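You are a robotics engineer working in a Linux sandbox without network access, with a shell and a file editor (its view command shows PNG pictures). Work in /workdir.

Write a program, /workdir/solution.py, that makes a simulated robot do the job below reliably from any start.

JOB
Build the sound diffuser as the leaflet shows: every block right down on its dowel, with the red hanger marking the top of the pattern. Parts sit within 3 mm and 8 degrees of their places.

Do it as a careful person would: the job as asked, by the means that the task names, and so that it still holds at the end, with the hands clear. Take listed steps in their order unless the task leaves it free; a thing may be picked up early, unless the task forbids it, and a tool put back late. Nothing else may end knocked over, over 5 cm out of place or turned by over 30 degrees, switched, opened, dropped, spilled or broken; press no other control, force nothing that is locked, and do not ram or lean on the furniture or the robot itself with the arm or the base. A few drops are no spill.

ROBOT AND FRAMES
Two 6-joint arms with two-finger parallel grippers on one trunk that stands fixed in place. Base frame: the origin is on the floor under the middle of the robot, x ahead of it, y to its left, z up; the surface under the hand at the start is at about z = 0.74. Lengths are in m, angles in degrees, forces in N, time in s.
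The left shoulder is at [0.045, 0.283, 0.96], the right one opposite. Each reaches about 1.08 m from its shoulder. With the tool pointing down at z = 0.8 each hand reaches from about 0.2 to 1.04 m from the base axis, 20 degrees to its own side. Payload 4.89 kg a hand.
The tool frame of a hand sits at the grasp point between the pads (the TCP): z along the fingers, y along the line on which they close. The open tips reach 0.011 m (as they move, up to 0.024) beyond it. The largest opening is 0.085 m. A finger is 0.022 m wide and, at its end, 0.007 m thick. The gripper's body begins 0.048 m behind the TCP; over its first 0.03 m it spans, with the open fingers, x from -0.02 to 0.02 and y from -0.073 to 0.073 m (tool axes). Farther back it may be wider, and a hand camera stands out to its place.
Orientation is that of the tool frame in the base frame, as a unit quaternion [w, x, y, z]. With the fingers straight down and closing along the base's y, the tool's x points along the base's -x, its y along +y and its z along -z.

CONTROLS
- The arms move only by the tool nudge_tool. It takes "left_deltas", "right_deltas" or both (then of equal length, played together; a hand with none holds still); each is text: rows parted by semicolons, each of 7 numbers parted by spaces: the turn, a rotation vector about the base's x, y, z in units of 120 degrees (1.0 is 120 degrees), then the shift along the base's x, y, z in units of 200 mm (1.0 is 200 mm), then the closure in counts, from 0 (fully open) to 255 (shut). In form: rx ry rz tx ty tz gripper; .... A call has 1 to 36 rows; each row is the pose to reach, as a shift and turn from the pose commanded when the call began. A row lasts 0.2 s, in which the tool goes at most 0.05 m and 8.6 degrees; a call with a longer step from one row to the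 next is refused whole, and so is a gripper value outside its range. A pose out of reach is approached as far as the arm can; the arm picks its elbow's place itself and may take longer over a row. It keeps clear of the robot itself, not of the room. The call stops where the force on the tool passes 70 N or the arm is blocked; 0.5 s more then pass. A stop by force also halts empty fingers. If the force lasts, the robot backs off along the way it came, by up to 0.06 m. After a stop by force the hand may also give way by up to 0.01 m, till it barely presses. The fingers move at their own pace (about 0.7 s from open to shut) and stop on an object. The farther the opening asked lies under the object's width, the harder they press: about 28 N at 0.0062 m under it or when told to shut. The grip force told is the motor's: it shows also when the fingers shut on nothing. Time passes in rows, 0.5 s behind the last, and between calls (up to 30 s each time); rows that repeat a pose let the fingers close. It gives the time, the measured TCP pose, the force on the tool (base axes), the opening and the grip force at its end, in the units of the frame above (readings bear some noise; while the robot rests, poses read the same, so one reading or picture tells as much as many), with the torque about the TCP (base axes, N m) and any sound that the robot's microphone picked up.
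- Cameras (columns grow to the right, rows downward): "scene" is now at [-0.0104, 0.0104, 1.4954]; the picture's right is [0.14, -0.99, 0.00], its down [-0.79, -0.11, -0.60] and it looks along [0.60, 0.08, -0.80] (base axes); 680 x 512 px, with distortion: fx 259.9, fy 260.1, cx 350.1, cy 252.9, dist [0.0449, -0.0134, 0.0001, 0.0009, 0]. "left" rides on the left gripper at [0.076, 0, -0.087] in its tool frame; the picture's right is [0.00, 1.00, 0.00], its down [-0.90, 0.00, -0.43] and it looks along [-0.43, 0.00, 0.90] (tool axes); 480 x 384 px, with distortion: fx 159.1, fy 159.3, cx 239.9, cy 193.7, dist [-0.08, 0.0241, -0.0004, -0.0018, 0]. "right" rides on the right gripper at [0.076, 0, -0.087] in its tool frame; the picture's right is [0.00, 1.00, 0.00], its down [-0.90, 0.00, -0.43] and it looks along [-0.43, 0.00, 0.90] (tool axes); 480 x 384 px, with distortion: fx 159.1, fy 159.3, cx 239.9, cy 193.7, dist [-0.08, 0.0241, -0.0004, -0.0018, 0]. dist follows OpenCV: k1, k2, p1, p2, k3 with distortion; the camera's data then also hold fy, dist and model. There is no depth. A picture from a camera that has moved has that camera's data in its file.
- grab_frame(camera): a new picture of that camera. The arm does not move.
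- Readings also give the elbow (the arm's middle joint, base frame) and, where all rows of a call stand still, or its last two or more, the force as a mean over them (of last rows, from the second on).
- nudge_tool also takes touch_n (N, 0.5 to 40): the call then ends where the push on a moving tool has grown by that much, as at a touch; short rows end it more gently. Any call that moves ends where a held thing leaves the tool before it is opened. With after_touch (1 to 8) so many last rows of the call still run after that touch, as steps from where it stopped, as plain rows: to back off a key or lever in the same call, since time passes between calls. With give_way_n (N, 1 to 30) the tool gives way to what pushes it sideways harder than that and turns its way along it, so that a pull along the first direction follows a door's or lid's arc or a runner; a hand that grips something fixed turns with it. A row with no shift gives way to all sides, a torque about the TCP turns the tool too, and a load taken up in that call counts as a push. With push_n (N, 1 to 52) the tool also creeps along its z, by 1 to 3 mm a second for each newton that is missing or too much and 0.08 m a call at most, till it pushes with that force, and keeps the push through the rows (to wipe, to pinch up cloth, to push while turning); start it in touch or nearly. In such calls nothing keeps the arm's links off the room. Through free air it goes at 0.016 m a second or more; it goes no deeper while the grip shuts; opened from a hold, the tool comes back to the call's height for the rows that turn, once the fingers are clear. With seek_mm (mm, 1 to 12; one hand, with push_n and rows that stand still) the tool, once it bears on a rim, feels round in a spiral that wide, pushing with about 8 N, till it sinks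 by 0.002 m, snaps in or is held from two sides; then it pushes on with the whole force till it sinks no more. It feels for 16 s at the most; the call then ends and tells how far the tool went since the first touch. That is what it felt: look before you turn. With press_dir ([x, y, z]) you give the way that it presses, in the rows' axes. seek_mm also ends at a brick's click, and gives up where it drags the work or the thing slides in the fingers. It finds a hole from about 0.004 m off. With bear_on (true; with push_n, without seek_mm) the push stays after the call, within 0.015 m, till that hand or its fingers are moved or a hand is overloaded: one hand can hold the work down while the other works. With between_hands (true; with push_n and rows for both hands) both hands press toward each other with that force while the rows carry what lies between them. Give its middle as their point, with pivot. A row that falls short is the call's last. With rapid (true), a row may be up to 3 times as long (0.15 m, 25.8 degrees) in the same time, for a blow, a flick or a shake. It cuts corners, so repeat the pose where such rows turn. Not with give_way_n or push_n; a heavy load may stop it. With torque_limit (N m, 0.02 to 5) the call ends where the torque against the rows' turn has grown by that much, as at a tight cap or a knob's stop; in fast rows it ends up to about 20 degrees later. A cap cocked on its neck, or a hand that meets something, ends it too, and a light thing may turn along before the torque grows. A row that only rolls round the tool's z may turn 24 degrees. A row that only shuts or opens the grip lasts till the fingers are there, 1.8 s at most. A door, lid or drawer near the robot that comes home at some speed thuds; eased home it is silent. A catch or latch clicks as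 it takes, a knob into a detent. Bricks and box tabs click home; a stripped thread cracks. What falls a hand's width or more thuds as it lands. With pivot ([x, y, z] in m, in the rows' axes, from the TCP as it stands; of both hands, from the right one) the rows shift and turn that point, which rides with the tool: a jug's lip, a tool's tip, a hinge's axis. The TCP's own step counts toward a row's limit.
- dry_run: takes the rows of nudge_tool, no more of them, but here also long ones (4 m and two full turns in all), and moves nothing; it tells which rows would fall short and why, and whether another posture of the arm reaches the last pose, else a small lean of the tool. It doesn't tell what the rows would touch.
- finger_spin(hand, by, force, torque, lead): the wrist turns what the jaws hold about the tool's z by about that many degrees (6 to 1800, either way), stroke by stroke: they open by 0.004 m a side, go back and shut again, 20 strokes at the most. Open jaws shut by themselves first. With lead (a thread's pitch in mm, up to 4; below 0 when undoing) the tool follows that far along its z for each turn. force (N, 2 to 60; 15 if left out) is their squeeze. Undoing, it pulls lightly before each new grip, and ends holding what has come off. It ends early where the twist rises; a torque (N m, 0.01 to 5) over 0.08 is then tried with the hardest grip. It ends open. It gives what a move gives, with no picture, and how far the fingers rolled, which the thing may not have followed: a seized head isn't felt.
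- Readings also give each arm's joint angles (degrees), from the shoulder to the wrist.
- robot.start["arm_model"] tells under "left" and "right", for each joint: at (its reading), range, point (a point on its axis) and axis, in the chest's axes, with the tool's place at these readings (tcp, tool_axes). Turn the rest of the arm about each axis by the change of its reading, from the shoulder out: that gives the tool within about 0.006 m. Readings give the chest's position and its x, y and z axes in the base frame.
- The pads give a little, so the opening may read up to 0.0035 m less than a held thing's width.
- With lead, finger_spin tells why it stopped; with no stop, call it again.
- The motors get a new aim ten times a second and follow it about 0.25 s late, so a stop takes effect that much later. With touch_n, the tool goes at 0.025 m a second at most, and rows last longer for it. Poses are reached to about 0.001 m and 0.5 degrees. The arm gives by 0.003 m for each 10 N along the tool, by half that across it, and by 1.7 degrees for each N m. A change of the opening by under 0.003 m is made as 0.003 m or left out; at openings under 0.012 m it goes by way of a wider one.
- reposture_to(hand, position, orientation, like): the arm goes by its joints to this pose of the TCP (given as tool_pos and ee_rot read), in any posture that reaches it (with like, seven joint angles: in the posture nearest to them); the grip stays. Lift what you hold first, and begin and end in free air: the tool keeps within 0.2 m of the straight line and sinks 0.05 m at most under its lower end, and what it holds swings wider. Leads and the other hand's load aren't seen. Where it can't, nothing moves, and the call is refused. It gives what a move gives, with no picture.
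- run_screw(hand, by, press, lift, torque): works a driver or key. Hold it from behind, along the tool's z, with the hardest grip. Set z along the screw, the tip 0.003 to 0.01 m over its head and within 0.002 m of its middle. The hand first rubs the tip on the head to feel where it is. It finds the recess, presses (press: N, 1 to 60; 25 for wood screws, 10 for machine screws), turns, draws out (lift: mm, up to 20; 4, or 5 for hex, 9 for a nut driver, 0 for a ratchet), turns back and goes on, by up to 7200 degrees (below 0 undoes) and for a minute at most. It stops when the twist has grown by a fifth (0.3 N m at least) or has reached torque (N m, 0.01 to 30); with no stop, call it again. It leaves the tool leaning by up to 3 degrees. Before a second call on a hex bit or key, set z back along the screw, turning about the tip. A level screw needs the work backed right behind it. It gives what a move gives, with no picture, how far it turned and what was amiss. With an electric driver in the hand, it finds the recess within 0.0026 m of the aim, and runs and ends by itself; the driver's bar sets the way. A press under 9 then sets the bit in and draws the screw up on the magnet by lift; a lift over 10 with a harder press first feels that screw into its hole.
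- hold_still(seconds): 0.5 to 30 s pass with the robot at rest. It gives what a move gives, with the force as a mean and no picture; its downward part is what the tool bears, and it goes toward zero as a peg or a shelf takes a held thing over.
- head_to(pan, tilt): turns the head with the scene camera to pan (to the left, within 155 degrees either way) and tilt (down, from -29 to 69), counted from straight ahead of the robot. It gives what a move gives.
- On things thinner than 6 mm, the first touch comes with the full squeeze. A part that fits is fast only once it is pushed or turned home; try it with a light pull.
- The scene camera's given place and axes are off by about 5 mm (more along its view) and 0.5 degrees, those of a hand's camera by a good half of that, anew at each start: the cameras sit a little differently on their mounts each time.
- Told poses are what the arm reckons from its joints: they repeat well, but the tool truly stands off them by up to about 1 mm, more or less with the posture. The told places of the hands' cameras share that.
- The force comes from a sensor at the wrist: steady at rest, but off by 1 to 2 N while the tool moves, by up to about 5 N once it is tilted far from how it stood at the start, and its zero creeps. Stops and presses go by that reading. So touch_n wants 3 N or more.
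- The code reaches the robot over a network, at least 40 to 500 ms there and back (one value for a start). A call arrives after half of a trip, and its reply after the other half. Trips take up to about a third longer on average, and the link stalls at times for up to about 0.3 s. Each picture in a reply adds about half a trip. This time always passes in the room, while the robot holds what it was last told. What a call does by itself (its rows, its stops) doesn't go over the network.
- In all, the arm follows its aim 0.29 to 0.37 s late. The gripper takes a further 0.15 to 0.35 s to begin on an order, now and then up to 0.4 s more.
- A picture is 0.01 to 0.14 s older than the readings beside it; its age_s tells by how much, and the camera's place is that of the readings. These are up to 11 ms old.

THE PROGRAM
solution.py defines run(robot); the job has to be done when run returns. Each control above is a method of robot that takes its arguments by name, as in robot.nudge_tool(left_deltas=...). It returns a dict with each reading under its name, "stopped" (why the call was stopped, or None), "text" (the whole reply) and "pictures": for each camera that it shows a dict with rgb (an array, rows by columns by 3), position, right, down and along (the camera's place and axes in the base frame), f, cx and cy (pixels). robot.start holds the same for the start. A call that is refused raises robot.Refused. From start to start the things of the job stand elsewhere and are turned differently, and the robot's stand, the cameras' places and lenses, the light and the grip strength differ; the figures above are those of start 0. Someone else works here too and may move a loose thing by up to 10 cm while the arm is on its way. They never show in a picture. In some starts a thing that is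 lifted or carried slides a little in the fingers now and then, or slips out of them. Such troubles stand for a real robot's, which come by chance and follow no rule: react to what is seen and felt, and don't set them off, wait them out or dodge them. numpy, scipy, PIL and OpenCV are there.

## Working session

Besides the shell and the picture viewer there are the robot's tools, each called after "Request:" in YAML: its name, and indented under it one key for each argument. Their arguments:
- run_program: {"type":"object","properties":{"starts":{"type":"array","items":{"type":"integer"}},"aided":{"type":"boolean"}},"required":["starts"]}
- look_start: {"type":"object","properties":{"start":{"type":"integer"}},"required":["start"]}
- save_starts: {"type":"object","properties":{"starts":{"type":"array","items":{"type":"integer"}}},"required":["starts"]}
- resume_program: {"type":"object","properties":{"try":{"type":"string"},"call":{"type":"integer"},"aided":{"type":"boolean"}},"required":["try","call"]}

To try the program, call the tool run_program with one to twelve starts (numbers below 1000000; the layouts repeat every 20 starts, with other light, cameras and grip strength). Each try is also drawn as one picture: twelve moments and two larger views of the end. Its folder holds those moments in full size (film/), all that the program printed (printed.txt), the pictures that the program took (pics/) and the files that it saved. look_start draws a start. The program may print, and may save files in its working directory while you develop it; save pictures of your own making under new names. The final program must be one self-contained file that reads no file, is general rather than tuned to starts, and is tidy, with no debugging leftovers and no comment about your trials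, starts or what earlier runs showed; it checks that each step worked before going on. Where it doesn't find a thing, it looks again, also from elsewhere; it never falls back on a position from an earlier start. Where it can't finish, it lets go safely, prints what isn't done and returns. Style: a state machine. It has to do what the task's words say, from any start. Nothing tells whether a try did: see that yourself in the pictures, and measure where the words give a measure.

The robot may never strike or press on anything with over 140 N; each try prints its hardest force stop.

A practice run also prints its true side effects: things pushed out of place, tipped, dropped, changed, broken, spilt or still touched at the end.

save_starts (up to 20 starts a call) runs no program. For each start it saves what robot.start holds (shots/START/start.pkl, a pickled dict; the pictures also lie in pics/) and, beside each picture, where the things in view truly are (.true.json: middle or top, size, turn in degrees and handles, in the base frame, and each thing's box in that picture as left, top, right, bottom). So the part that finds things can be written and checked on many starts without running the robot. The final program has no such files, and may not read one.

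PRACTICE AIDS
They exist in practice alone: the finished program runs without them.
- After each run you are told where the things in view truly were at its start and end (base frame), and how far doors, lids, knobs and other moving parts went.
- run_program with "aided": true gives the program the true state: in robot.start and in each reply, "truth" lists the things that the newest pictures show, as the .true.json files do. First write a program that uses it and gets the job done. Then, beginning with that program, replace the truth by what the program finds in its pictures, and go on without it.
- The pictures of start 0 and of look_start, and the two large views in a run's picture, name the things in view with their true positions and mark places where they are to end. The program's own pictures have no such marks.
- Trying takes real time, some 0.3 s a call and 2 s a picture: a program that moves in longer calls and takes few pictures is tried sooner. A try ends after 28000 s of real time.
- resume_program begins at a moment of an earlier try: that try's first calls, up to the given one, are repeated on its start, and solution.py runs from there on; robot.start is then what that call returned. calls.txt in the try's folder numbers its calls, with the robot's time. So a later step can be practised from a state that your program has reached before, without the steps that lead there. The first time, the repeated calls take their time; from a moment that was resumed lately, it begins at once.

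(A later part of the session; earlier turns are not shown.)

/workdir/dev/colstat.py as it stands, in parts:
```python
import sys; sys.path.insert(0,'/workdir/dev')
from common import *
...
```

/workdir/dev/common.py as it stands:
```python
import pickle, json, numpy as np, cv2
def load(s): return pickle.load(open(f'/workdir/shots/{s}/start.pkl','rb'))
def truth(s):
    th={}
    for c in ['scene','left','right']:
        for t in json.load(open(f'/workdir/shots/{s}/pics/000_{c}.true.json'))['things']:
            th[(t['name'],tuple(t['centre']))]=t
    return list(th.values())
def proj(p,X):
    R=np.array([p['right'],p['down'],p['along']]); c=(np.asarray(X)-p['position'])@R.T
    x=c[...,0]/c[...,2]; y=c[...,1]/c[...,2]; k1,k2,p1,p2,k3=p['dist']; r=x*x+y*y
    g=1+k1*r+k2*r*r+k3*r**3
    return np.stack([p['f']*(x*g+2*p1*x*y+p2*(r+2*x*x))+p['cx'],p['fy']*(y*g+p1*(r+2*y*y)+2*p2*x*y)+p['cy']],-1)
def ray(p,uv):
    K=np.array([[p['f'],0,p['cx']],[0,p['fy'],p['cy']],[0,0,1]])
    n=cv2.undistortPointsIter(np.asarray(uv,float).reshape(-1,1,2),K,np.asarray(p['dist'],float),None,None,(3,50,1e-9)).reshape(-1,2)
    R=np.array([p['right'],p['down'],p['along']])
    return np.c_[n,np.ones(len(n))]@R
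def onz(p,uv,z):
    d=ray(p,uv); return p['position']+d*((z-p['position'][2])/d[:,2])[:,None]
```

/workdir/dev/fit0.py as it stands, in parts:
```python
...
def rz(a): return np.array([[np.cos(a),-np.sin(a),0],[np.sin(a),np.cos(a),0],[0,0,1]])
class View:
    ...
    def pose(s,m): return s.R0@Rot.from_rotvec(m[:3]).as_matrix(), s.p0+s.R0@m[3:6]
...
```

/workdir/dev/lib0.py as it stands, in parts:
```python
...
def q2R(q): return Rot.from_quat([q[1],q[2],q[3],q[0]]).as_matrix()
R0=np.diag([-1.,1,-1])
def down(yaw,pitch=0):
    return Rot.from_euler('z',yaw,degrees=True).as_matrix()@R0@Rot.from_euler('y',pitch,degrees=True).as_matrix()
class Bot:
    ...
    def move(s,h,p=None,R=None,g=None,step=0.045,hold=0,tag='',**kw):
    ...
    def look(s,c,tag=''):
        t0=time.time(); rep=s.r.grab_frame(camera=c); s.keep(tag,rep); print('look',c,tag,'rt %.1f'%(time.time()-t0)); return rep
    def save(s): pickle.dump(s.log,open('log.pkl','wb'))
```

```bash
cd /workdir/runs/004_start0; grep -v '^look' printed.txt | cut -c1-170 | sed -n '1,45p'; python3 - <<'E'
import cv2,pickle,numpy as np
log=pickle.load(open('log.pkl','rb')); P=[(t,list(r['pictures'].values())[0]['rgb'][...,::-1]) for t,r in log if r.get('pictures')]
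ims=[]
for t,im in P:
    if t in('side0','side1','side2','under','hover','hover2','held0','held1','over','ins1','ins0'):
        im=im.copy(); cv2.putText(im,t,(5,20),0,.7,(0,255,255),2); ims.append(im)
cv2.imwrite('/workdir/pics/a.png',np.vstack([np.hstack(ims[i*4:i*4+4]) for i in range(3)]))
print([r['text'] for t,r in log if t=='ins0'][0][:900])
E
```

```text
leftaway t 2.0 rt 0.8 err [-0.5 -0.3 -0.2] [-0.23 -0.34  0.  ] F [0.1, -0.1, 0.3] T [0.03, 0.01, 0.0] gap 0.0853 0.1 stop None []
cal t 4.6 rt 1.0 err [-0.2 -0.3 -0.5] [ 0.04 -0.11 -0.08] F [-0.2, -0.4, -0.2] T [0.05, -0.03, 0.01] gap 0.0853 0.0 stop None []
cal t 7.2 rt 0.9 err [0.3 0.2 0.6] [-0.04  0.11 -0.08] F [0.0, -0.7, 0.3] T [0.1, 0.0, -0.02] gap 0.0853 0.1 stop None []
cal t 11.6 rt 1.4 err [ 0.1 -0.2 -0.4] [0.09 0.21 0.33] F [0.1, -0.2, -0.3] T [0.03, 0.05, -0.03] gap 0.0853 0.1 stop None []
cal t 16.0 rt 1.4 err [ 0.2 -0.4  0.4] [-0.51  0.05 -0.29] F [0.1, 0.0, -0.5] T [0.01, 0.01, -0.03] gap 0.0853 0.1 stop None []
cal t 20.5 rt 1.4 err [0.2 0.3 0. ] [-0.33  0.39 -0.13] F [0.0, -0.3, -0.3] T [0.05, 0.0, -0.04] gap 0.0853 0.1 stop None []
cal t 24.9 rt 1.3 err [ 0.2  0.4 -0.1] [-0.17  0.43  0.07] F [0.3, 0.1, -0.1] T [-0.03, 0.03, -0.02] gap 0.0853 0.1 stop None []
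cal t 29.3 rt 1.3 err [-0.9 -0.1 -0.1] [ 0.03  0.36 -0.03] F [0.0, -0.5, 0.0] T [0.06, 0.02, -0.02] gap 0.0853 0.0 stop None []
mount [0.06 0.12 0.17] [-1.47 -0.12 -1.33] board [0.62067 0.06001] -47.77 [0.0925 0.768 ] n 551 med 0.119
side t 34.5 rt 1.6 err [ 0.5 -0.2  0.3] [0.23 0.   0.11] F [0.2, 0.0, -0.2] T [-0.01, 0.04, -0.03] gap 0.0853 0.1 stop None []
l t 37.9 rt 1.6 err [-0.1  0.3  0.2] [-0.08 -0.08 -0.  ] F [-0.7, 0.4, 0.1] T [-0.04, -0.09, 0.0] gap 0.0853 0.1 stop None []
l t 41.1 rt 1.2 err [0.1 0.4 0.2] [ 0.07 -0.06 -0.25] F [0.1, -0.7, 0.9] T [0.23, 0.02, -0.09] gap 0.0853 0.0 stop None []
side t 45.5 rt 1.3 err [0.2 0.  0. ] [-0.08  0.41  0.16] F [0.0, -0.1, 0.0] T [0.02, 0.01, 0.0] gap 0.0853 0.1 stop None []
side t 49.3 rt 1.3 err [-0.8  0.1  0.3] [ 0.11  0.   -0.23] F [0.2, -0.2, 0.1] T [0.02, 0.06, -0.03] gap 0.0853 0.1 stop None []
side t 53.1 rt 1.6 err [ 0.1  0.3 -0.5] [0.   0.16 0.08] F [0.0, -0.2, 0.0] T [0.01, 0.01, 0.0] gap 0.0853 0.0 stop None []
g60 t 56.0 rt 0.9 err [0.  0.1 0. ] [0. 0. 0.] F [0.1, -0.1, 0.0] T [0.0, 0.04, -0.01] gap 0.0651 0.2 stop None []
g90 t 58.0 rt 0.9 err [0. 0. 0.] [0. 0. 0.] F [0.1, -0.3, 0.0] T [0.02, 0.02, 0.0] gap 0.0551 0.2 stop None []
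g110 t 60.0 rt 0.7 err [0. 0. 0.] [0. 0. 0.] F [0.1, -0.3, 0.1] T [0.02, 0.04, 0.0] gap 0.0481 0.0 stop None []
g130 t 62.0 rt 0.7 err [0. 0. 0.] [0. 0. 0.] F [0.0, -0.3, 0.1] T [0.03, 0.02, 0.0] gap 0.0421 0.0 stop None []
l t 64.8 rt 0.9 err [-0.4 -1.1  0.1] [-0.11  0.06  0.54] F [0.1, -1.3, 0.6] T [0.23, -0.01, -0.1] gap 0.0853 0.1 stop None []
hover t 67.0 rt 0.8 err [ 0.3 -0.5  0. ] [0.03 0.16 0.18] F [-0.2, 0.1, -0.2] T [-0.03, -0.02, -0.04] gap 0.0621 0.0 stop None []
hover2 t 69.6 rt 0.8 err [ 0.1  0.2 -0.4] [ 0.04 -0.25 -0.39] F [0.2, -0.4, 0.5] T [0.05, 0.04, -0.02] gap 0.0621 0.0 stop None []
down t 72.2 rt 0.8 err [-1.   0.   0.4] [ 0.07 -0.09  0.18] F [0.2, -0.1, 0.5] T [0.0, 0.05, -0.01] gap 0.0621 0.0 stop None []
close t 74.6 rt 1.4 err [0.4 0.  0.2] [0. 0. 0.] F [0.2, 0.1, 0.5] T [-0.03, 0.03, -0.02] gap 0.0389 28.3 stop None []
lift t 77.2 rt 1.5 err [ 0.5 -0.1  0.3] [-0.41 -0.02  0.18] F [0.2, 0.2, -0.4] T [-0.04, 0.04, -0.02] gap 0.0389 27.8 stop None []
show t 80.8 rt 2.3 err [-0.2  0.5 -0.1] [ 0.23 -0.23 -0.34] F [0.1, -0.5, -0.6] T [0.06, 0.02, -0.03] gap 0.0389 27.2 stop None []
show t 83.2 rt 1.7 err [-0.2 -0.2 -0.4] [-0.08 -0.05  0.1 ] F [-0.8, -1.3, -0.1] T [0.12, -0.08, -0.14] gap 0.0389 27.9 stop None []
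l t 86.1 rt 2.3 err [-0.1  0.4 -0.3] [ 0.    0.09 -0.16] F [-0.2, -1.2, 0.6] T [0.22, -0.02, -0.04] gap 0.0853 0.0 stop None []
l t 89.1 rt 1.8 err [ 0.1 -0.1  0.3] [-0.11  0.02  0.18] F [-0.1, -1.1, 0.4] T [0.18, -0.02, -0.07] gap 0.0853 0.1 stop None []
show t 91.5 rt 2.1 err [ 0.9 -0.2  0.7] [0.11 0.   0.  ] F [-0.3, -0.2, 0.1] T [0.02, -0.03, -0.01] gap 0.0389 28.1 stop None []
over t 94.5 rt 2.2 err [-0.5 -0.2 -0.8] [ 0.15 -0.07 -0.14] F [-0.3, -0.4, -0.1] T [0.05, -0.04, -0.03] gap 0.0389 27.7 stop None []
over t 96.9 rt 1.3 err [-0.4  0.4  0.4] [0.11 0.04 0.22] F [0.2, -0.2, -0.3] T [0.03, 0.03, -0.03] gap 0.0389 27.6 stop None []
pre t 99.1 rt 1.3 err [ 0.1  0.1 -0.2] [-0.36 -0.02 -0.29] F [0.4, -0.1, 0.2] T [0.0, 0.09, -0.01] gap 0.0389 27.7 stop None []
ins6 t 101.1 rt 1.4 err [-0.1 -0.2 27.4] [-0.36 -0.02 -0.29] F [0.6, -0.2, 1.3] T [0.04, 0.05, -0.02] gap 0.0389 27.0 stop stopped in row 6 (right hand): the force on the
   z 0.8074
up t 102.9 rt 1.0 err [ 1.1  0.3 -0.3] [0.11 0.04 0.22] F [0.2, -0.2, -0.4] T [0.03, 0.04, 0.0] gap 0.0389 27.5 stop None []
pre t 104.5 rt 1.0 err [-0.7 -0.8  0.3] [0.11 0.04 0.22] F [0.9, -0.6, -0.4] T [0.09, 0.14, -0.04] gap 0.0389 27.5 stop None []
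ins4 t 106.6 rt 1.4 err [-0.2  0.4 27.3] [0.11 0.04 0.22] F [0.7, -0.4, 0.6] T [0.05, 0.07, -0.02] gap 0.0389 27.5 stop stopped in row 6 (right hand): the force on the to
   z 0.8073
up t 108.4 rt 1.0 err [ 0.  -1.  -0.1] [ 0.11  0.04 -0.29] F [0.3, -0.7, -0.4] T [0.08, 0.05, -0.03] gap 0.0389 27.5 stop None []
pre t 110.0 rt 1.0 err [-1.   0.5  0.1] [ 0.11  0.04 -0.29] F [0.2, -0.3, -0.4] T [0.05, 0.03, -0.01] gap 0.0389 27.7 stop None []
ins3 t 112.1 rt 1.4 err [ 0.2  0.6 27.6] [0.11 0.04 0.22] F [0.7, -0.2, 0.5] T [0.01, 0.07, -0.02] gap 0.0389 27.4 stop stopped in row 6 (right hand): the force on the to
   z 0.8076
up t 113.9 rt 1.3 err [-0.3  0.  -0.7] [-0.4   0.09 -0.14] F [0.6, -0.4, -0.7] T [0.05, 0.09, -0.02] gap 0.0389 28.0 stop None []
pre t 115.5 rt 1.0 err [-0.5 -0.3  0.3] [ 0.17  0.19 -0.14] F [0.5, -0.4, -0.2] T [0.04, 0.07, -0.03] gap 0.0389 27.6 stop None []
clock: 129.7
left_tool_pos: [0.4202, 0.3, 1.1901]
left_ee_rot: [0.379, 0.597, 0.596, -0.38]
left_contact_force: [-0.6, -1.1, 1.3]
left_ft_torque: [0.29, -0.04, 0.0]
left_finger_gap: 0.0853
left_gripper_force: 0.1
left_joint angles: [-36.4, -14.2, 0.0, 104.4, 38.2, 43.2, -150.2]
left_elbow: [-0.02, 0.352, 1.3721]
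right_tool_pos: [0.6492, 0.0594, 0.7946]
right_ee_rot: [-0.001, -0.36, 0.933, -0.002]
right_contact_force: [0.4, 0.0, 0.7]
right_ft_torque: [0.0, 0.07, -0.02]
right_finger_gap: 0.0389
right_gripper_force: 27.3
right_joint angles: [29.0, 48.0, 0.0, 74.0, 121.9, 90.2, -13.1]
right_elbow: [0.3332, -0.2608, 1.2449]
right joints allow a turn about the tool's z of: [180.0, -160.0]
chest position: [-0.0001, 0.0, 0.96]
chest axes: [[1.0, 0.0, 0.0], [0.0, 1.0, 0.0], [0.0, 0.0, 1.0]]
head pan, tilt: [7.8, 53.0]
stopped in row 11 (right hand): the force on the tool changed by as much as was
```

View /workdir/pics/a.png

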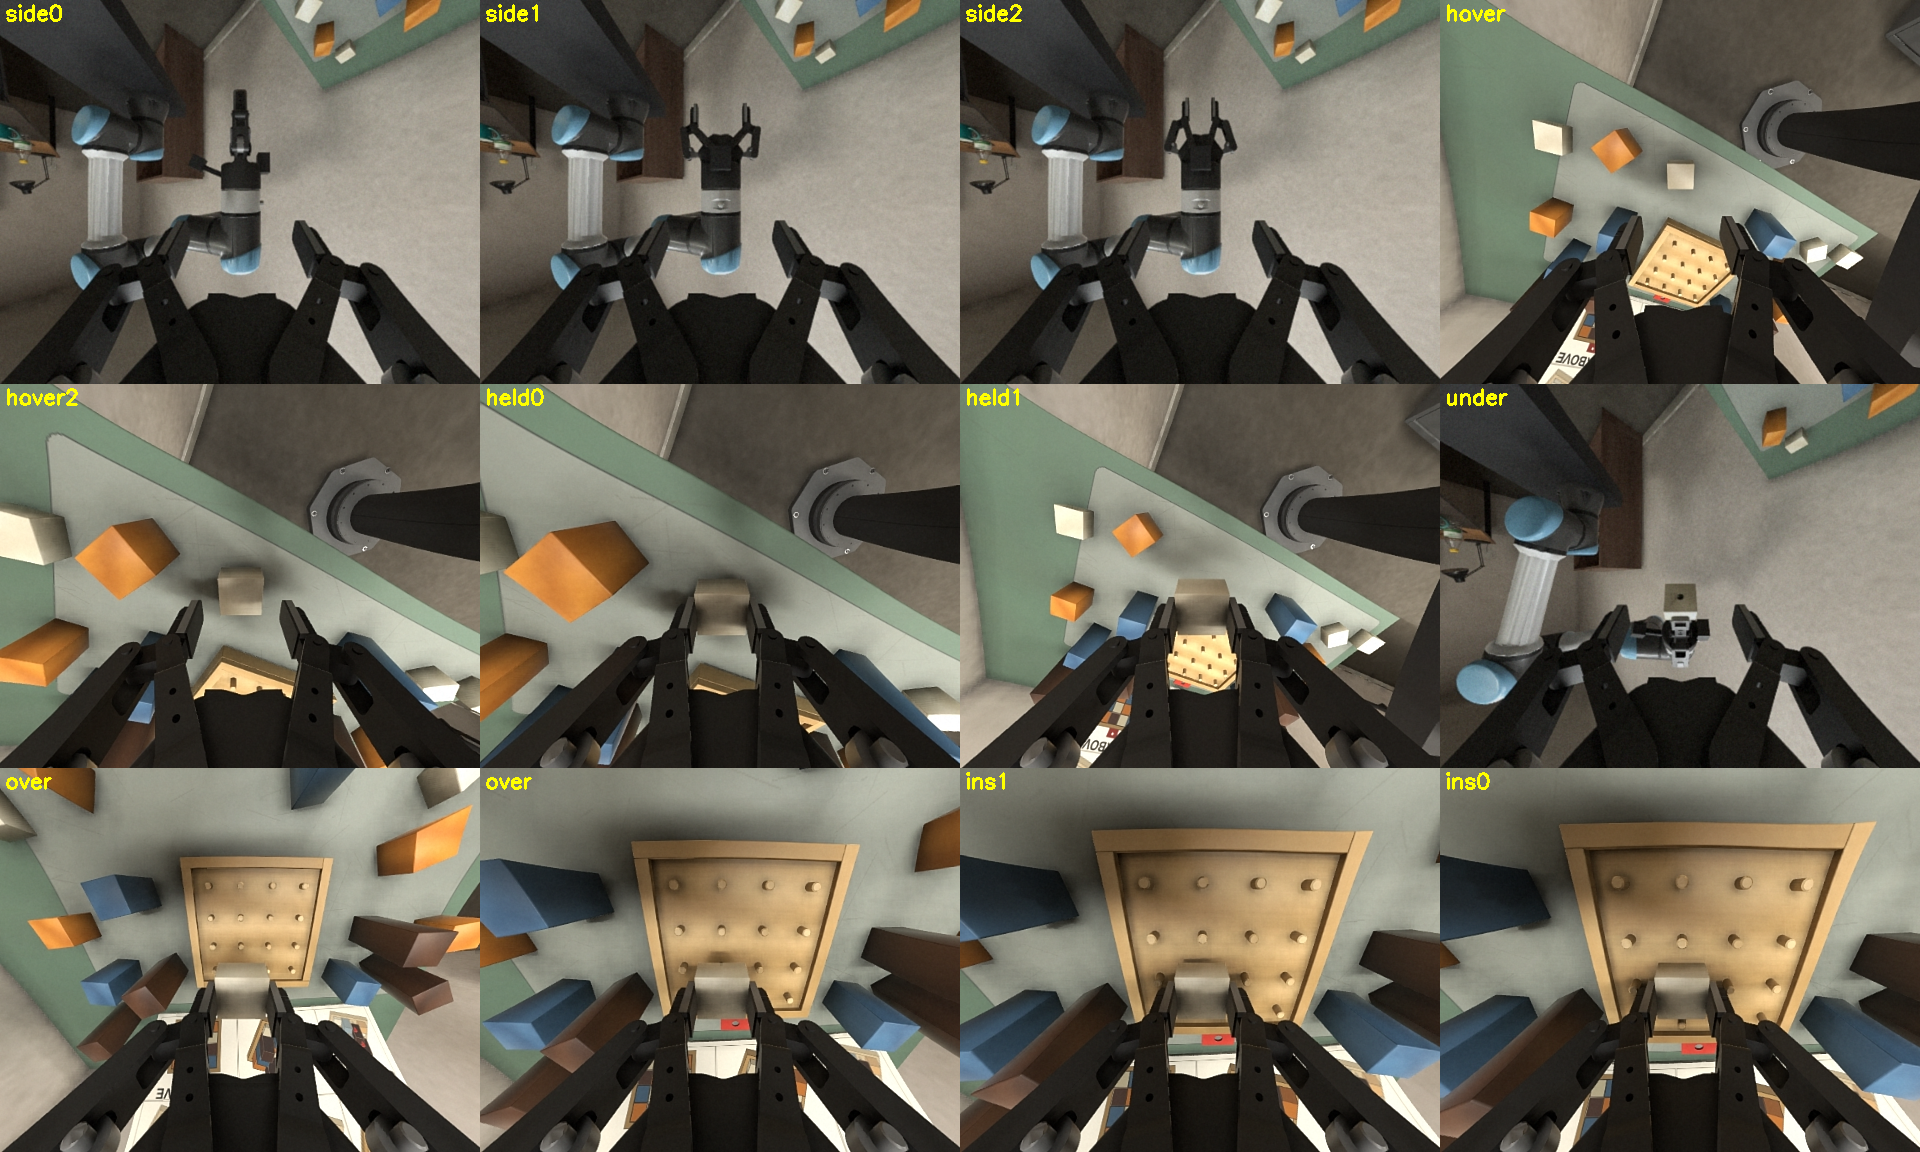

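```bash
cd /workdir/runs/004_start0; python3 - <<'E'
import sys; sys.path.insert(0,'/workdir/dev')
from common import *
log=pickle.load(open('log.pkl','rb'))
ims=[]
for i,(t,r) in enumerate(log):
    if t in('side0','side1','side2') and r.get('pictures'):
        p=r['pictures']['left']; tcp=np.array(log[i-1][1]['right_tool_pos'])
        g=np.mgrid[0:760,0:520].astype(float)
        X=tcp+np.stack([(g[1]-260)*.0005,0*g[0],(680-g[0])*.0005],-1)
        m=proj(p,X).astype(np.float32); a=cv2.convertScaleAbs(cv2.remap(p['rgb'][...,::-1],m[...,0],m[...,1],cv2.INTER_CUBIC),alpha=1.6)
        for k in range(-2,17):
            cv2.line(a,(0,680-k*40),(520,680-k*40),(0,200,0) if k else (0,0,255),1); cv2.putText(a,str(k*20),(0,680-k*40),0,.4,(0,0,255))
        for k in range(-6,7):
            cv2.line(a,(260+k*40,0),(260+k*40,760),(0,200,0) if k else (0,0,255),1); cv2.putText(a,str(k*20),(260+k*40,755),0,.4,(0,0,255))
        ims.append(a)
    if t=='under' and r.get('pictures'):
        ims.append(cv2.convertScaleAbs(cv2.resize(r['pictures']['left']['rgb'][190:266,220:260,::-1],(400,760),interpolation=cv2.INTER_CUBIC),alpha=1.6))
cv2.imwrite('/workdir/pics/a.png',np.hstack(ims))
E
cd /workdir; cat dev/lib0.py > solution.py; cat >> solution.py <<'E'
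def run(robot):
    cmd=np.array(robot.start['right_tool_pos']); 
    def show(tag,r): print(tag,r['clock'],((np.array(r['right_tool_pos'])-cmd)*1000).round(1),Rot.from_matrix(q2R(r['right_ee_rot'])@R0.T).as_rotvec(degrees=True).round(2))
    def go(d,n=1,hold=0,**kw):
        rows=['0 0 0 %.6f %.6f %.6f 0'%tuple(np.array(d)*min(k,n)/n/.2) for k in range(1,n+1+hold)]
        r=robot.nudge_tool(right_deltas=';'.join(rows),**kw); cmd[:]+=d; show('go %s n%d h%d %s'%(d,n,hold,kw),r)
    for d in [[.05,.1,-.1],[0,0,-.04],[0.03,0,0]]:
        go(d,4)
        for k in range(3): show('   still',robot.hold_still(seconds=.5))
    for k in range(3): go([0,0,0],1)
    go([0,0,.02],1,8); show('   still',robot.hold_still(seconds=.5))
    for d in [[.0003,0,0],[.0003,0,0],[0,.0005,0],[0,-.001,0],[.002,0,0]]:
        go(d); show('   still',robot.hold_still(seconds=.5))
    for k in range(4):
        go([0,0,-.005],3,touch_n=5); show('   still',robot.hold_still(seconds=.5))
E
```

```text
(no output)
```

View /workdir/pics/a.png

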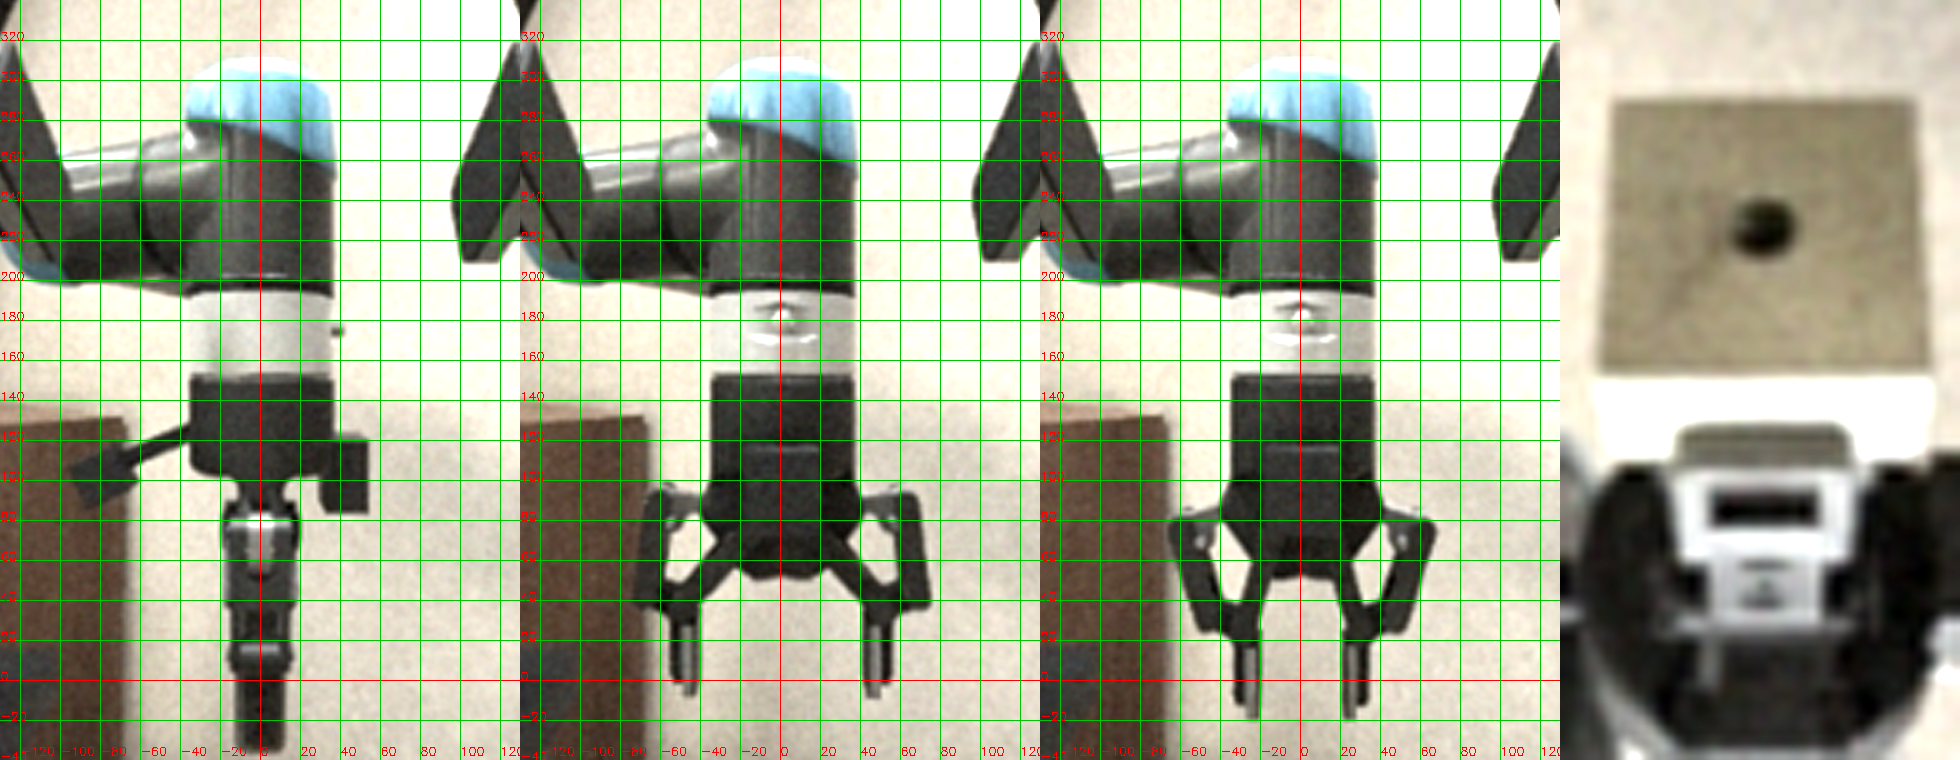

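Request:
run_program:
  starts: [0]
  aided: true

```text
start 0: the program ran to its end; ended at 51 s after 35 calls; force stops 0; side effects: none; picture: runs/005_start0/film.png
truly, at the start (base frame, m): diffuser board middle [0.631, 0.07, 0.756], turned -47.0 degrees; diffuser block middle [0.354, 0.096, 0.752], turned -179.0 degrees; diffuser block middle [0.724, -0.252, 0.752], turned 57.0 degrees; diffuser block middle [0.568, -0.143, 0.752], turned 162.0 degrees; diffuser block middle [0.284, 0.14, 0.752], turned 45.0 degrees; diffuser block middle [0.636, -0.207, 0.765], turned -77.0 degrees; diffuser block middle [0.42, 0.13, 0.765], turned 156.0 degrees; diffuser block middle [0.798, -0.142, 0.765], turned -42.0 degrees; diffuser block middle [0.429, 0.269, 0.765], turned -127.0 degrees; diffuser block middle [0.457, -0.011, 0.777], turned -37.0 degrees; diffuser block middle [0.691, -0.09, 0.777], turned -127.0 degrees; diffuser block middle [0.82, -0.05, 0.777], turned -51.0 degrees; diffuser block middle [0.575, 0.22, 0.777], turned -56.0 degrees; diffuser block middle [0.5, 0.19, 0.79], turned -46.0 degrees; diffuser block middle [0.521, 0.263, 0.79], turned -99.0 degrees; diffuser block middle [0.761, 0.005, 0.79], turned -112.0 degrees
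truly, at the end (base frame, m): diffuser board middle [0.631, 0.07, 0.756], turned -47.0 degrees; diffuser block middle [0.354, 0.096, 0.752], turned -179.0 degrees; diffuser block middle [0.724, -0.252, 0.752], turned 57.0 degrees; diffuser block middle [0.568, -0.143, 0.752], turned 162.0 degrees; diffuser block middle [0.284, 0.14, 0.752], turned 45.0 degrees; diffuser block middle [0.636, -0.207, 0.765], turned -77.0 degrees; diffuser block middle [0.42, 0.13, 0.765], turned 156.0 degrees; diffuser block middle [0.798, -0.142, 0.765], turned -42.0 degrees; diffuser block middle [0.429, 0.269, 0.765], turned -127.0 degrees; diffuser block middle [0.457, -0.011, 0.777], turned -37.0 degrees; diffuser block middle [0.691, -0.09, 0.777], turned -127.0 degrees; diffuser block middle [0.82, -0.05, 0.777], turned -51.0 degrees; diffuser block middle [0.575, 0.22, 0.777], turned -56.0 degrees; diffuser block middle [0.5, 0.19, 0.79], turned -46.0 degrees; diffuser block middle [0.521, 0.263, 0.79], turned -99.0 degrees; diffuser block middle [0.761, 0.005, 0.79], turned -112.0 degrees
go [0.05, 0.1, -0.1] n4 h0 {} 1.6 [-0.4  0.4 -0.1] [-0.11  0.11  0.  ]
   still 3.0 [-0.4 -0.   0.1] [0. 0. 0.]
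   still 4.4 [-0.4 -0.   0.1] [0. 0. 0.]
   still 5.8 [-0.4 -0.   0.1] [0. 0. 0.]
go [0, 0, -0.04] n4 h0 {} 7.6 [-0.   0.2  0.1] [0. 0. 0.]
   still 9.0 [0.1 0.2 0.2] [0. 0. 0.]
   still 10.4 [-0.   0.2  0.2] [0. 0. 0.]
   still 11.8 [-0.   0.2  0.2] [0. 0. 0.]
go [0.03, 0, 0] n4 h0 {} 13.6 [ 0.3 -0.3 -0.6] [0.   0.11 0.  ]
   still 15.0 [ 0.1 -0.2 -0.3] [0. 0. 0.]
   still 16.4 [ 0.1 -0.2 -0.4] [0. 0. 0.]
   still 17.8 [ 0.1 -0.2 -0.3] [0. 0. 0.]
go [0, 0, 0] n1 h0 {} 19.0 [ 0.1 -0.2 -0.4] [0. 0. 0.]
go [0, 0, 0] n1 h0 {} 20.2 [ 0.1 -0.2 -0.4] [0. 0. 0.]
go [0, 0, 0] n1 h0 {} 21.4 [ 0.1 -0.2 -0.3] [0. 0. 0.]
go [0, 0, 0.02] n1 h8 {} 24.2 [ 0.1 -0.4 -0.1] [0. 0. 0.]
   still 25.6 [ 0.1 -0.4 -0.1] [0. 0. 0.]
go [0.0003, 0, 0] n1 h0 {} 26.8 [-0.2 -0.4 -0.1] [0. 0. 0.]
   still 28.2 [-0.2 -0.4 -0.1] [0. 0. 0.]
go [0.0003, 0, 0] n1 h0 {} 29.4 [-0.5 -0.4 -0.1] [0. 0. 0.]
   still 30.8 [-0.5 -0.4 -0.1] [0. 0. 0.]
go [0, 0.0005, 0] n1 h0 {} 32.0 [ 0.1  0.2 -0.3] [0. 0. 0.]
   still 33.5 [ 0.2  0.3 -0.4] [0. 0. 0.]
go [0, -0.001, 0] n1 h0 {} 34.7 [ 0.7  0.2 -0.1] [0. 0. 0.]
   still 36.0 [ 0.7  0.3 -0.1] [0. 0. 0.]
go [0.002, 0, 0] n1 h0 {} 37.2 [-0.1 -0.5 -0.2] [0. 0. 0.]
   still 38.6 [-0.1 -0.4 -0.1] [0. 0. 0.]
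go [0, 0, -0.005] n3 h0 {'touch_n': 5} 40.3 [-0.3 -0.6  0. ] [0. 0. 0.]
   still 41.6 [-0.3 -0.6  0. ] [0. 0. 0.]
go [0, 0, -0.005] n3 h0 {'touch_n': 5} 43.3 [-0.1 -0.6 -0.5] [0. 0. 0.]
   still 44.7 [-0.1 -0.6 -0.3] [0. 0. 0.]
go [0, 0, -0.005] n3 h0 {'touch_n': 5} 46.3 [ 0.1 -0.4  0.2] [0. 0. 0.]
   still 47.7 [ 0.1 -0.4  0.3] [0. 0. 0.]
go [0, 0, -0.005] n3 h0 {'touch_n': 5} 49.3 [-0.3 -0.7  0.2] [0. 0. 0.]
   still 50.7 [-0.2 -0.6  0.3] [0. 0. 0.]
```

```bash
cd /workdir; sed -n 44,50p runs/004_start0/calls.txt; cat dev/lib0.py dev/fit0.py > solution.py; cat >> solution.py <<'E'
def run(robot):
    b=Bot(robot); b.grip['right']=255
    a=np.radians(-47.77); c=np.array([0.62067,0.06001,0]); yaw=np.degrees(a)+90; P=c+rz(a)@[.02,.02,0]
    for off,sk in [((1.5,0),3),((0,2),3),((-2,-2),4),((0,3.5),5),((6,0),3)]:
        Q=P+rz(a)@[off[0]/1000,off[1]/1000,0]
        b.move('right',Q+[0,0,.812],down(yaw),hold=2,tag='pre')
        b.move('right',Q+[0,0,.78],down(yaw),step=.002,touch_n=4,tag='ins'); print('   ',off,((b.pose('right')[0]-P)@rz(a)*1000).round(1))
        r=b.move('right',hold=1,push_n=12,seek_mm=sk,tag='seek'); print('   ',((b.pose('right')[0]-P)@rz(a)*1000).round(1)); print([l for l in r['text'].split('\n') if not l.startswith(('left_','right_','chest','head'))],[k for k in r if not k.startswith(('left_','right_'))])
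        b.look('right','seek')
        b.move('right',b.pose('right')[0]*[1,1,0]+[0,0,.812],down(yaw),step=.005,tag='up')
    b.save()
E
```

```text
44 91.5 s nudge_tool
45 94.5 s nudge_tool
46 94.9 s grab_frame
47 96.9 s nudge_tool
48 97.3 s grab_frame
49 99.1 s nudge_tool
50 101.1 s nudge_tool
```

Request:
resume_program:
  try: "004_start0"
  call: 47

```text
start 0: the program ran to its end; ended at 166 s after 25 calls; force stops 0; side effects: df white2 is still touched; picture: runs/006_start0/film.png
truly, at the start (base frame, m): diffuser board middle [0.631, 0.07, 0.756], turned -47.0 degrees; diffuser block middle [0.354, 0.096, 0.752], turned -179.0 degrees; diffuser block middle [0.724, -0.252, 0.752], turned 57.0 degrees; diffuser block middle [0.568, -0.143, 0.752], turned 162.0 degrees; diffuser block middle [0.284, 0.14, 0.752], turned 45.0 degrees; diffuser block middle [0.636, -0.207, 0.765], turned -77.0 degrees; diffuser block middle [0.42, 0.13, 0.765], turned 156.0 degrees; diffuser block middle [0.798, -0.142, 0.765], turned -42.0 degrees; diffuser block middle [0.429, 0.269, 0.765], turned -127.0 degrees; diffuser block middle [0.457, -0.011, 0.777], turned -37.0 degrees; diffuser block middle [0.691, -0.09, 0.777], turned -127.0 degrees; diffuser block middle [0.82, -0.05, 0.777], turned -51.0 degrees; diffuser block middle [0.575, 0.22, 0.777], turned -56.0 degrees; diffuser block middle [0.5, 0.19, 0.79], turned -46.0 degrees; diffuser block middle [0.521, 0.263, 0.79], turned -99.0 degrees; diffuser block middle [0.761, 0.005, 0.79], turned -112.0 degrees
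truly, at the end (base frame, m): diffuser board middle [0.631, 0.07, 0.756], turned -47.0 degrees; diffuser block middle [0.354, 0.096, 0.752], turned -179.0 degrees; diffuser block middle [0.724, -0.252, 0.752], turned 57.0 degrees; diffuser block middle [0.655, 0.055, 0.786], turned 133.0 degrees; diffuser block middle [0.284, 0.14, 0.752], turned 45.0 degrees; diffuser block middle [0.636, -0.207, 0.765], turned -77.0 degrees; diffuser block middle [0.42, 0.13, 0.765], turned 156.0 degrees; diffuser block middle [0.798, -0.142, 0.765], turned -42.0 degrees; diffuser block middle [0.429, 0.269, 0.765], turned -127.0 degrees; diffuser block middle [0.457, -0.011, 0.777], turned -37.0 degrees; diffuser block middle [0.691, -0.09, 0.777], turned -127.0 degrees; diffuser block middle [0.82, -0.05, 0.777], turned -51.0 degrees; diffuser block middle [0.575, 0.22, 0.777], turned -56.0 degrees; diffuser block middle [0.5, 0.19, 0.79], turned -46.0 degrees; diffuser block middle [0.521, 0.263, 0.79], turned -99.0 degrees; diffuser block middle [0.761, 0.005, 0.79], turned -112.0 degrees
 [0.5 0.2 0.5] [ 0.04 -0.11 -0.29] F [0.0, -0.4, -0.3] T [0.04, 0.01, -0.04] gap 0.0389 27.4 stop None []
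ins t 135.0 rt 1.6 err [ 0.3  0.4 27.2] [-0.11 -0.04 -0.29] F [0.4, 0.0, 0.5] T [-0.01, 0.03, -0.02] gap 0.0389 27.9 stop stopped in row 5 (right hand): the force on the tool changed by as much as was asked; the commanded pose now lies on the row's line, as far along as the tool got []
    (0, 3.5) [-1.000e-01  4.000e+00  8.072e+02]
seek t 140.3 rt 5.5 err [ -3.1  -1.8 -12.9] [ 0.04 -0.11  0.15] F [0.0, -0.5, 1.4] T [0.06, 0.02, -0.03] gap 0.0389 26.9 stop stopped in row 2 (right hand): it sank and bears again, or is held from two sides; the commanded pose is now the measured one []
    [-9.000e-01  5.000e-01  7.943e+02]
['clock: 140.3', "right joints allow a turn about the tool's z of: [180.0, -160.0]", 'the right tool went since the first touch: [-0.003, -0.0017, -0.013]', 'stopped in row 2 (right hand): it sank and bears again, or is held from two sides; the commanded pose is now the measured one'] ['stopped', 'text', 'clock', "right joints allow a turn about the tool's z of", 'the right tool went since the first touch', 'chest position', 'chest axes', 'head pan, tilt', 'stopped in row 2 (right hand)', 'pictures']
look right seek rt 1.3
up t 142.7 rt 1.7 err [ 0.1  0.  -0.4] [ 0.04 -0.11 -0.14] F [0.5, -0.2, -0.4] T [0.02, 0.07, -0.05] gap 0.0389 28.0 stop None []
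pre t 144.3 rt 1.4 err [ 0.7 -0.4 -0.6] [ 0.04 -0.11 -0.14] F [0.0, 0.3, -0.4] T [-0.06, -0.01, -0.03] gap 0.0389 27.4 stop None []
ins t 146.1 rt 2.2 err [ 0.5 -0.4 27. ] [0.02 0.26 0.22] F [0.5, 0.0, 1.1] T [-0.02, 0.05, -0.01] gap 0.0389 27.5 stop stopped in row 5 (right hand): the force on the tool changed by as much as was asked; the commanded pose now lies on the row's line, as far along as the tool got []
    (6, 0) [6.70e+00 1.00e-01 8.07e+02]
seek t 163.7 rt 21.2 err [1.5 2.8 0. ] [ 0.24  0.34 -0.72] F [-3.7, 0.6, 7.0] T [0.12, 0.16, -0.01] gap 0.0389 28.1 stop None []
    [  5.6   3.1 807. ]
['clock: 163.7', "right joints allow a turn about the tool's z of: [190.0, -160.0]", 'the right tool went since the first touch: [0.0014, 0.0024, -0.0001]'] ['stopped', 'text', 'clock', "right joints allow a turn about the tool's z of", 'the right tool went since the first touch', 'chest position', 'chest axes', 'head pan, tilt', 'pictures']
look right seek rt 1.4
up t 165.7 rt 1.6 err [ 0.4 -1.5 -4.2] [-0.32 -0.12  0.59] F [0.5, 0.0, -0.5] T [-0.01, 0.08, -0.01] gap 0.0389 27.5 stop None []
```

```bash
cd /workdir; grep -v '^look\|^up\|^pre\|^\[' runs/006_start0/printed.txt | cut -c1-230 | head -14
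```

```text
ins t 100.3 rt 2.4 err [ 0.1 -0.2 27.5] [-0.36 -0.02 -0.29] F [0.2, 0.1, 1.2] T [-0.03, 0.04, -0.01] gap 0.0389 27.1 stop stopped in row 5 (right hand): the force on the tool changed by as much as was asked; the commanded pose now
    (1.5, 0) [ 1.700e+00 -1.000e-01  8.075e+02]
seek t 104.6 rt 7.3 err [ -0.9   2.1 -13.1] [ 0.25 -0.02  0.15] F [-0.3, -0.2, 1.6] T [0.01, 0.04, -0.04] gap 0.0389 27.3 stop stopped in row 2 (right hand): it sank and bears again, or is held from two sides; the commanded pose i
    [-4.000e-01  6.000e-01  7.944e+02]
ins t 110.4 rt 1.5 err [ 0.2  0.5 27. ] [-0.11 -0.04 -0.14] F [0.1, -0.5, -0.1] T [0.05, 0.08, -0.02] gap 0.0389 27.9 stop stopped in row 4 (right hand): the force on the tool changed by as much as was asked; the commanded pose no
    (0, 2) [-2.00e-01  2.50e+00  8.07e+02]
seek t 116.5 rt 7.7 err [ -1.5  -0.4 -12.6] [-0.04  0.11  0.47] F [0.7, -0.2, 1.2] T [0.09, 0.01, -0.03] gap 0.0389 27.4 stop stopped in row 2 (right hand): it sank and bears again, or is held from two sides; the commanded pose is
    [ -1.    1.1 794.4]
ins t 122.4 rt 1.5 err [-0.3  0.  27.5] [0.28 0.23 0.22] F [0.4, -0.2, 0.8] T [0.03, 0.05, -0.01] gap 0.0389 27.4 stop stopped in row 5 (right hand): the force on the tool changed by as much as was asked; the commanded pose now li
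    (-2, -2) [ -2.2  -2.2 807.5]
seek t 129.1 rt 8.6 err [  2.7   1.1 -13.1] [-0.39 -0.27  0.  ] F [0.2, -0.8, 0.6] T [0.04, 0.07, -0.01] gap 0.0389 27.7 stop stopped in row 2 (right hand): it sank and bears again, or is held from two sides; the commanded pose is
    [-1.200e+00  5.000e-01  7.944e+02]
ins t 135.0 rt 1.6 err [ 0.3  0.4 27.2] [-0.11 -0.04 -0.29] F [0.4, 0.0, 0.5] T [-0.01, 0.03, -0.02] gap 0.0389 27.9 stop stopped in row 5 (right hand): the force on the tool changed by as much as was asked; the commanded pose now
    (0, 3.5) [-1.000e-01  4.000e+00  8.072e+02]
```

```bash
cd /workdir; python3 - <<'E'
import sys; sys.path.insert(0,'/workdir/dev')
from common import *
log=pickle.load(open('runs/004_start0/log.pkl','rb'))
for t,r in log:
    if 'right' in r.get('pictures',{}):
        p=r['pictures']['right']; out=[]
        for X in [[0.50,-0.07,.74],[0.63,-0.10,.74],[0.49,0.09,.74],[0.66,-0.14,.74]]:
            u=proj(p,np.array(X)).round().astype(int)
            out.append(p['rgb'][u[1]-2:u[1]+3,u[0]-2:u[0]+3].mean((0,1)).round().astype(int).tolist() if 3<u[0]<476 and 3<u[1]<215 else None)
        print(t,out,p['rgb'].mean().round())
E
cat > dev/coll.py <<'E'
def run(robot):
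    b=Bot(robot); th=robot.start['truth']
    bd=[t for t in th if 'board' in t['name']][0]; a=np.radians(bd['yaw']); c=np.array(bd['centre'])-rz(a)@[0,.014,0]; c[2]=0
    b.move('left',[0.30,0.52,1.12],tag='leftaway')
    b.move('right',[0.45,-0.3,1.1],tag='rightaway'); b.look('scene','scene')
    U=np.array([1,-1,0])/2**.5; V=np.array([1,1,0])/2**.5
    def shot(p,yaw,tag,pitch=0):
        b.move('right',p,down(yaw,pitch),hold=2,tag=tag); b.look('right',tag)
    shot(c+U*.2+V*.04+[0,0,1.03],45,'survey')
    shot(c+V*.04+[0,0,1.05],45,'survey')
    shot(c-U*.18+V*.04+[0,0,1.03],45,'survey')
    shot(c-V*.03+[0,0,.93],45,'leaf',-25)
    shot(c+[0,0,.90],45,'cal')
    shot(c+U*.02+[0,0,.90],-45,'cal')
    shot(c-V*.04+[0,0,.95],-125,'cal')
    shot(c+[0,0,.98],-45,'cal')
    shot(c+[0,0,.98],45,'cal')
    shot(c-U*.02+[0,0,.90],135,'cal')
    b.save()
E
cat dev/lib0.py dev/fit0.py dev/coll.py > solution.py
```

```text
cal [[151, 153, 139], [103, 102, 90], [146, 147, 132], [122, 121, 108]] 115.0
cal [[153, 155, 141], [99, 97, 86], [160, 155, 134], [122, 122, 109]] 109.0
cal [[165, 168, 152], None, [166, 166, 151], None] 124.0
cal [None, None, [162, 163, 147], None] 110.0
cal [[165, 167, 151], None, [165, 165, 149], None] 127.0
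cal [[164, 166, 152], [109, 108, 95], [162, 162, 147], [132, 132, 118]] 125.0
cal [[146, 149, 134], [93, 91, 81], None, [70, 82, 89]] 98.0
hover [[174, 177, 162], [170, 173, 158], None, [171, 172, 158]] 94.0
hover2 [None, None, None, None] 96.0
held0 [None, None, None, None] 92.0
held1 [[184, 187, 171], [177, 170, 149], None, [177, 179, 164]] 98.0
over [[163, 166, 151], [89, 88, 77], [165, 159, 137], [121, 121, 108]] 114.0
over [None, [74, 72, 61], [236, 194, 137], [109, 108, 97]] 102.0
ins6 [None, [73, 70, 59], [248, 204, 143], [110, 110, 98]] 103.0
ins4 [None, [66, 64, 54], [229, 189, 132], [101, 100, 89]] 94.0
ins3 [None, [66, 63, 53], [226, 186, 130], [99, 99, 88]] 92.0
ins2 [None, [70, 68, 57], [243, 200, 140], [108, 108, 96]] 101.0
ins1 [None, [70, 67, 57], [234, 193, 134], [105, 104, 93]] 96.0
ins0 [None, [69, 67, 57], [238, 196, 138], [110, 109, 97]] 96.0
```

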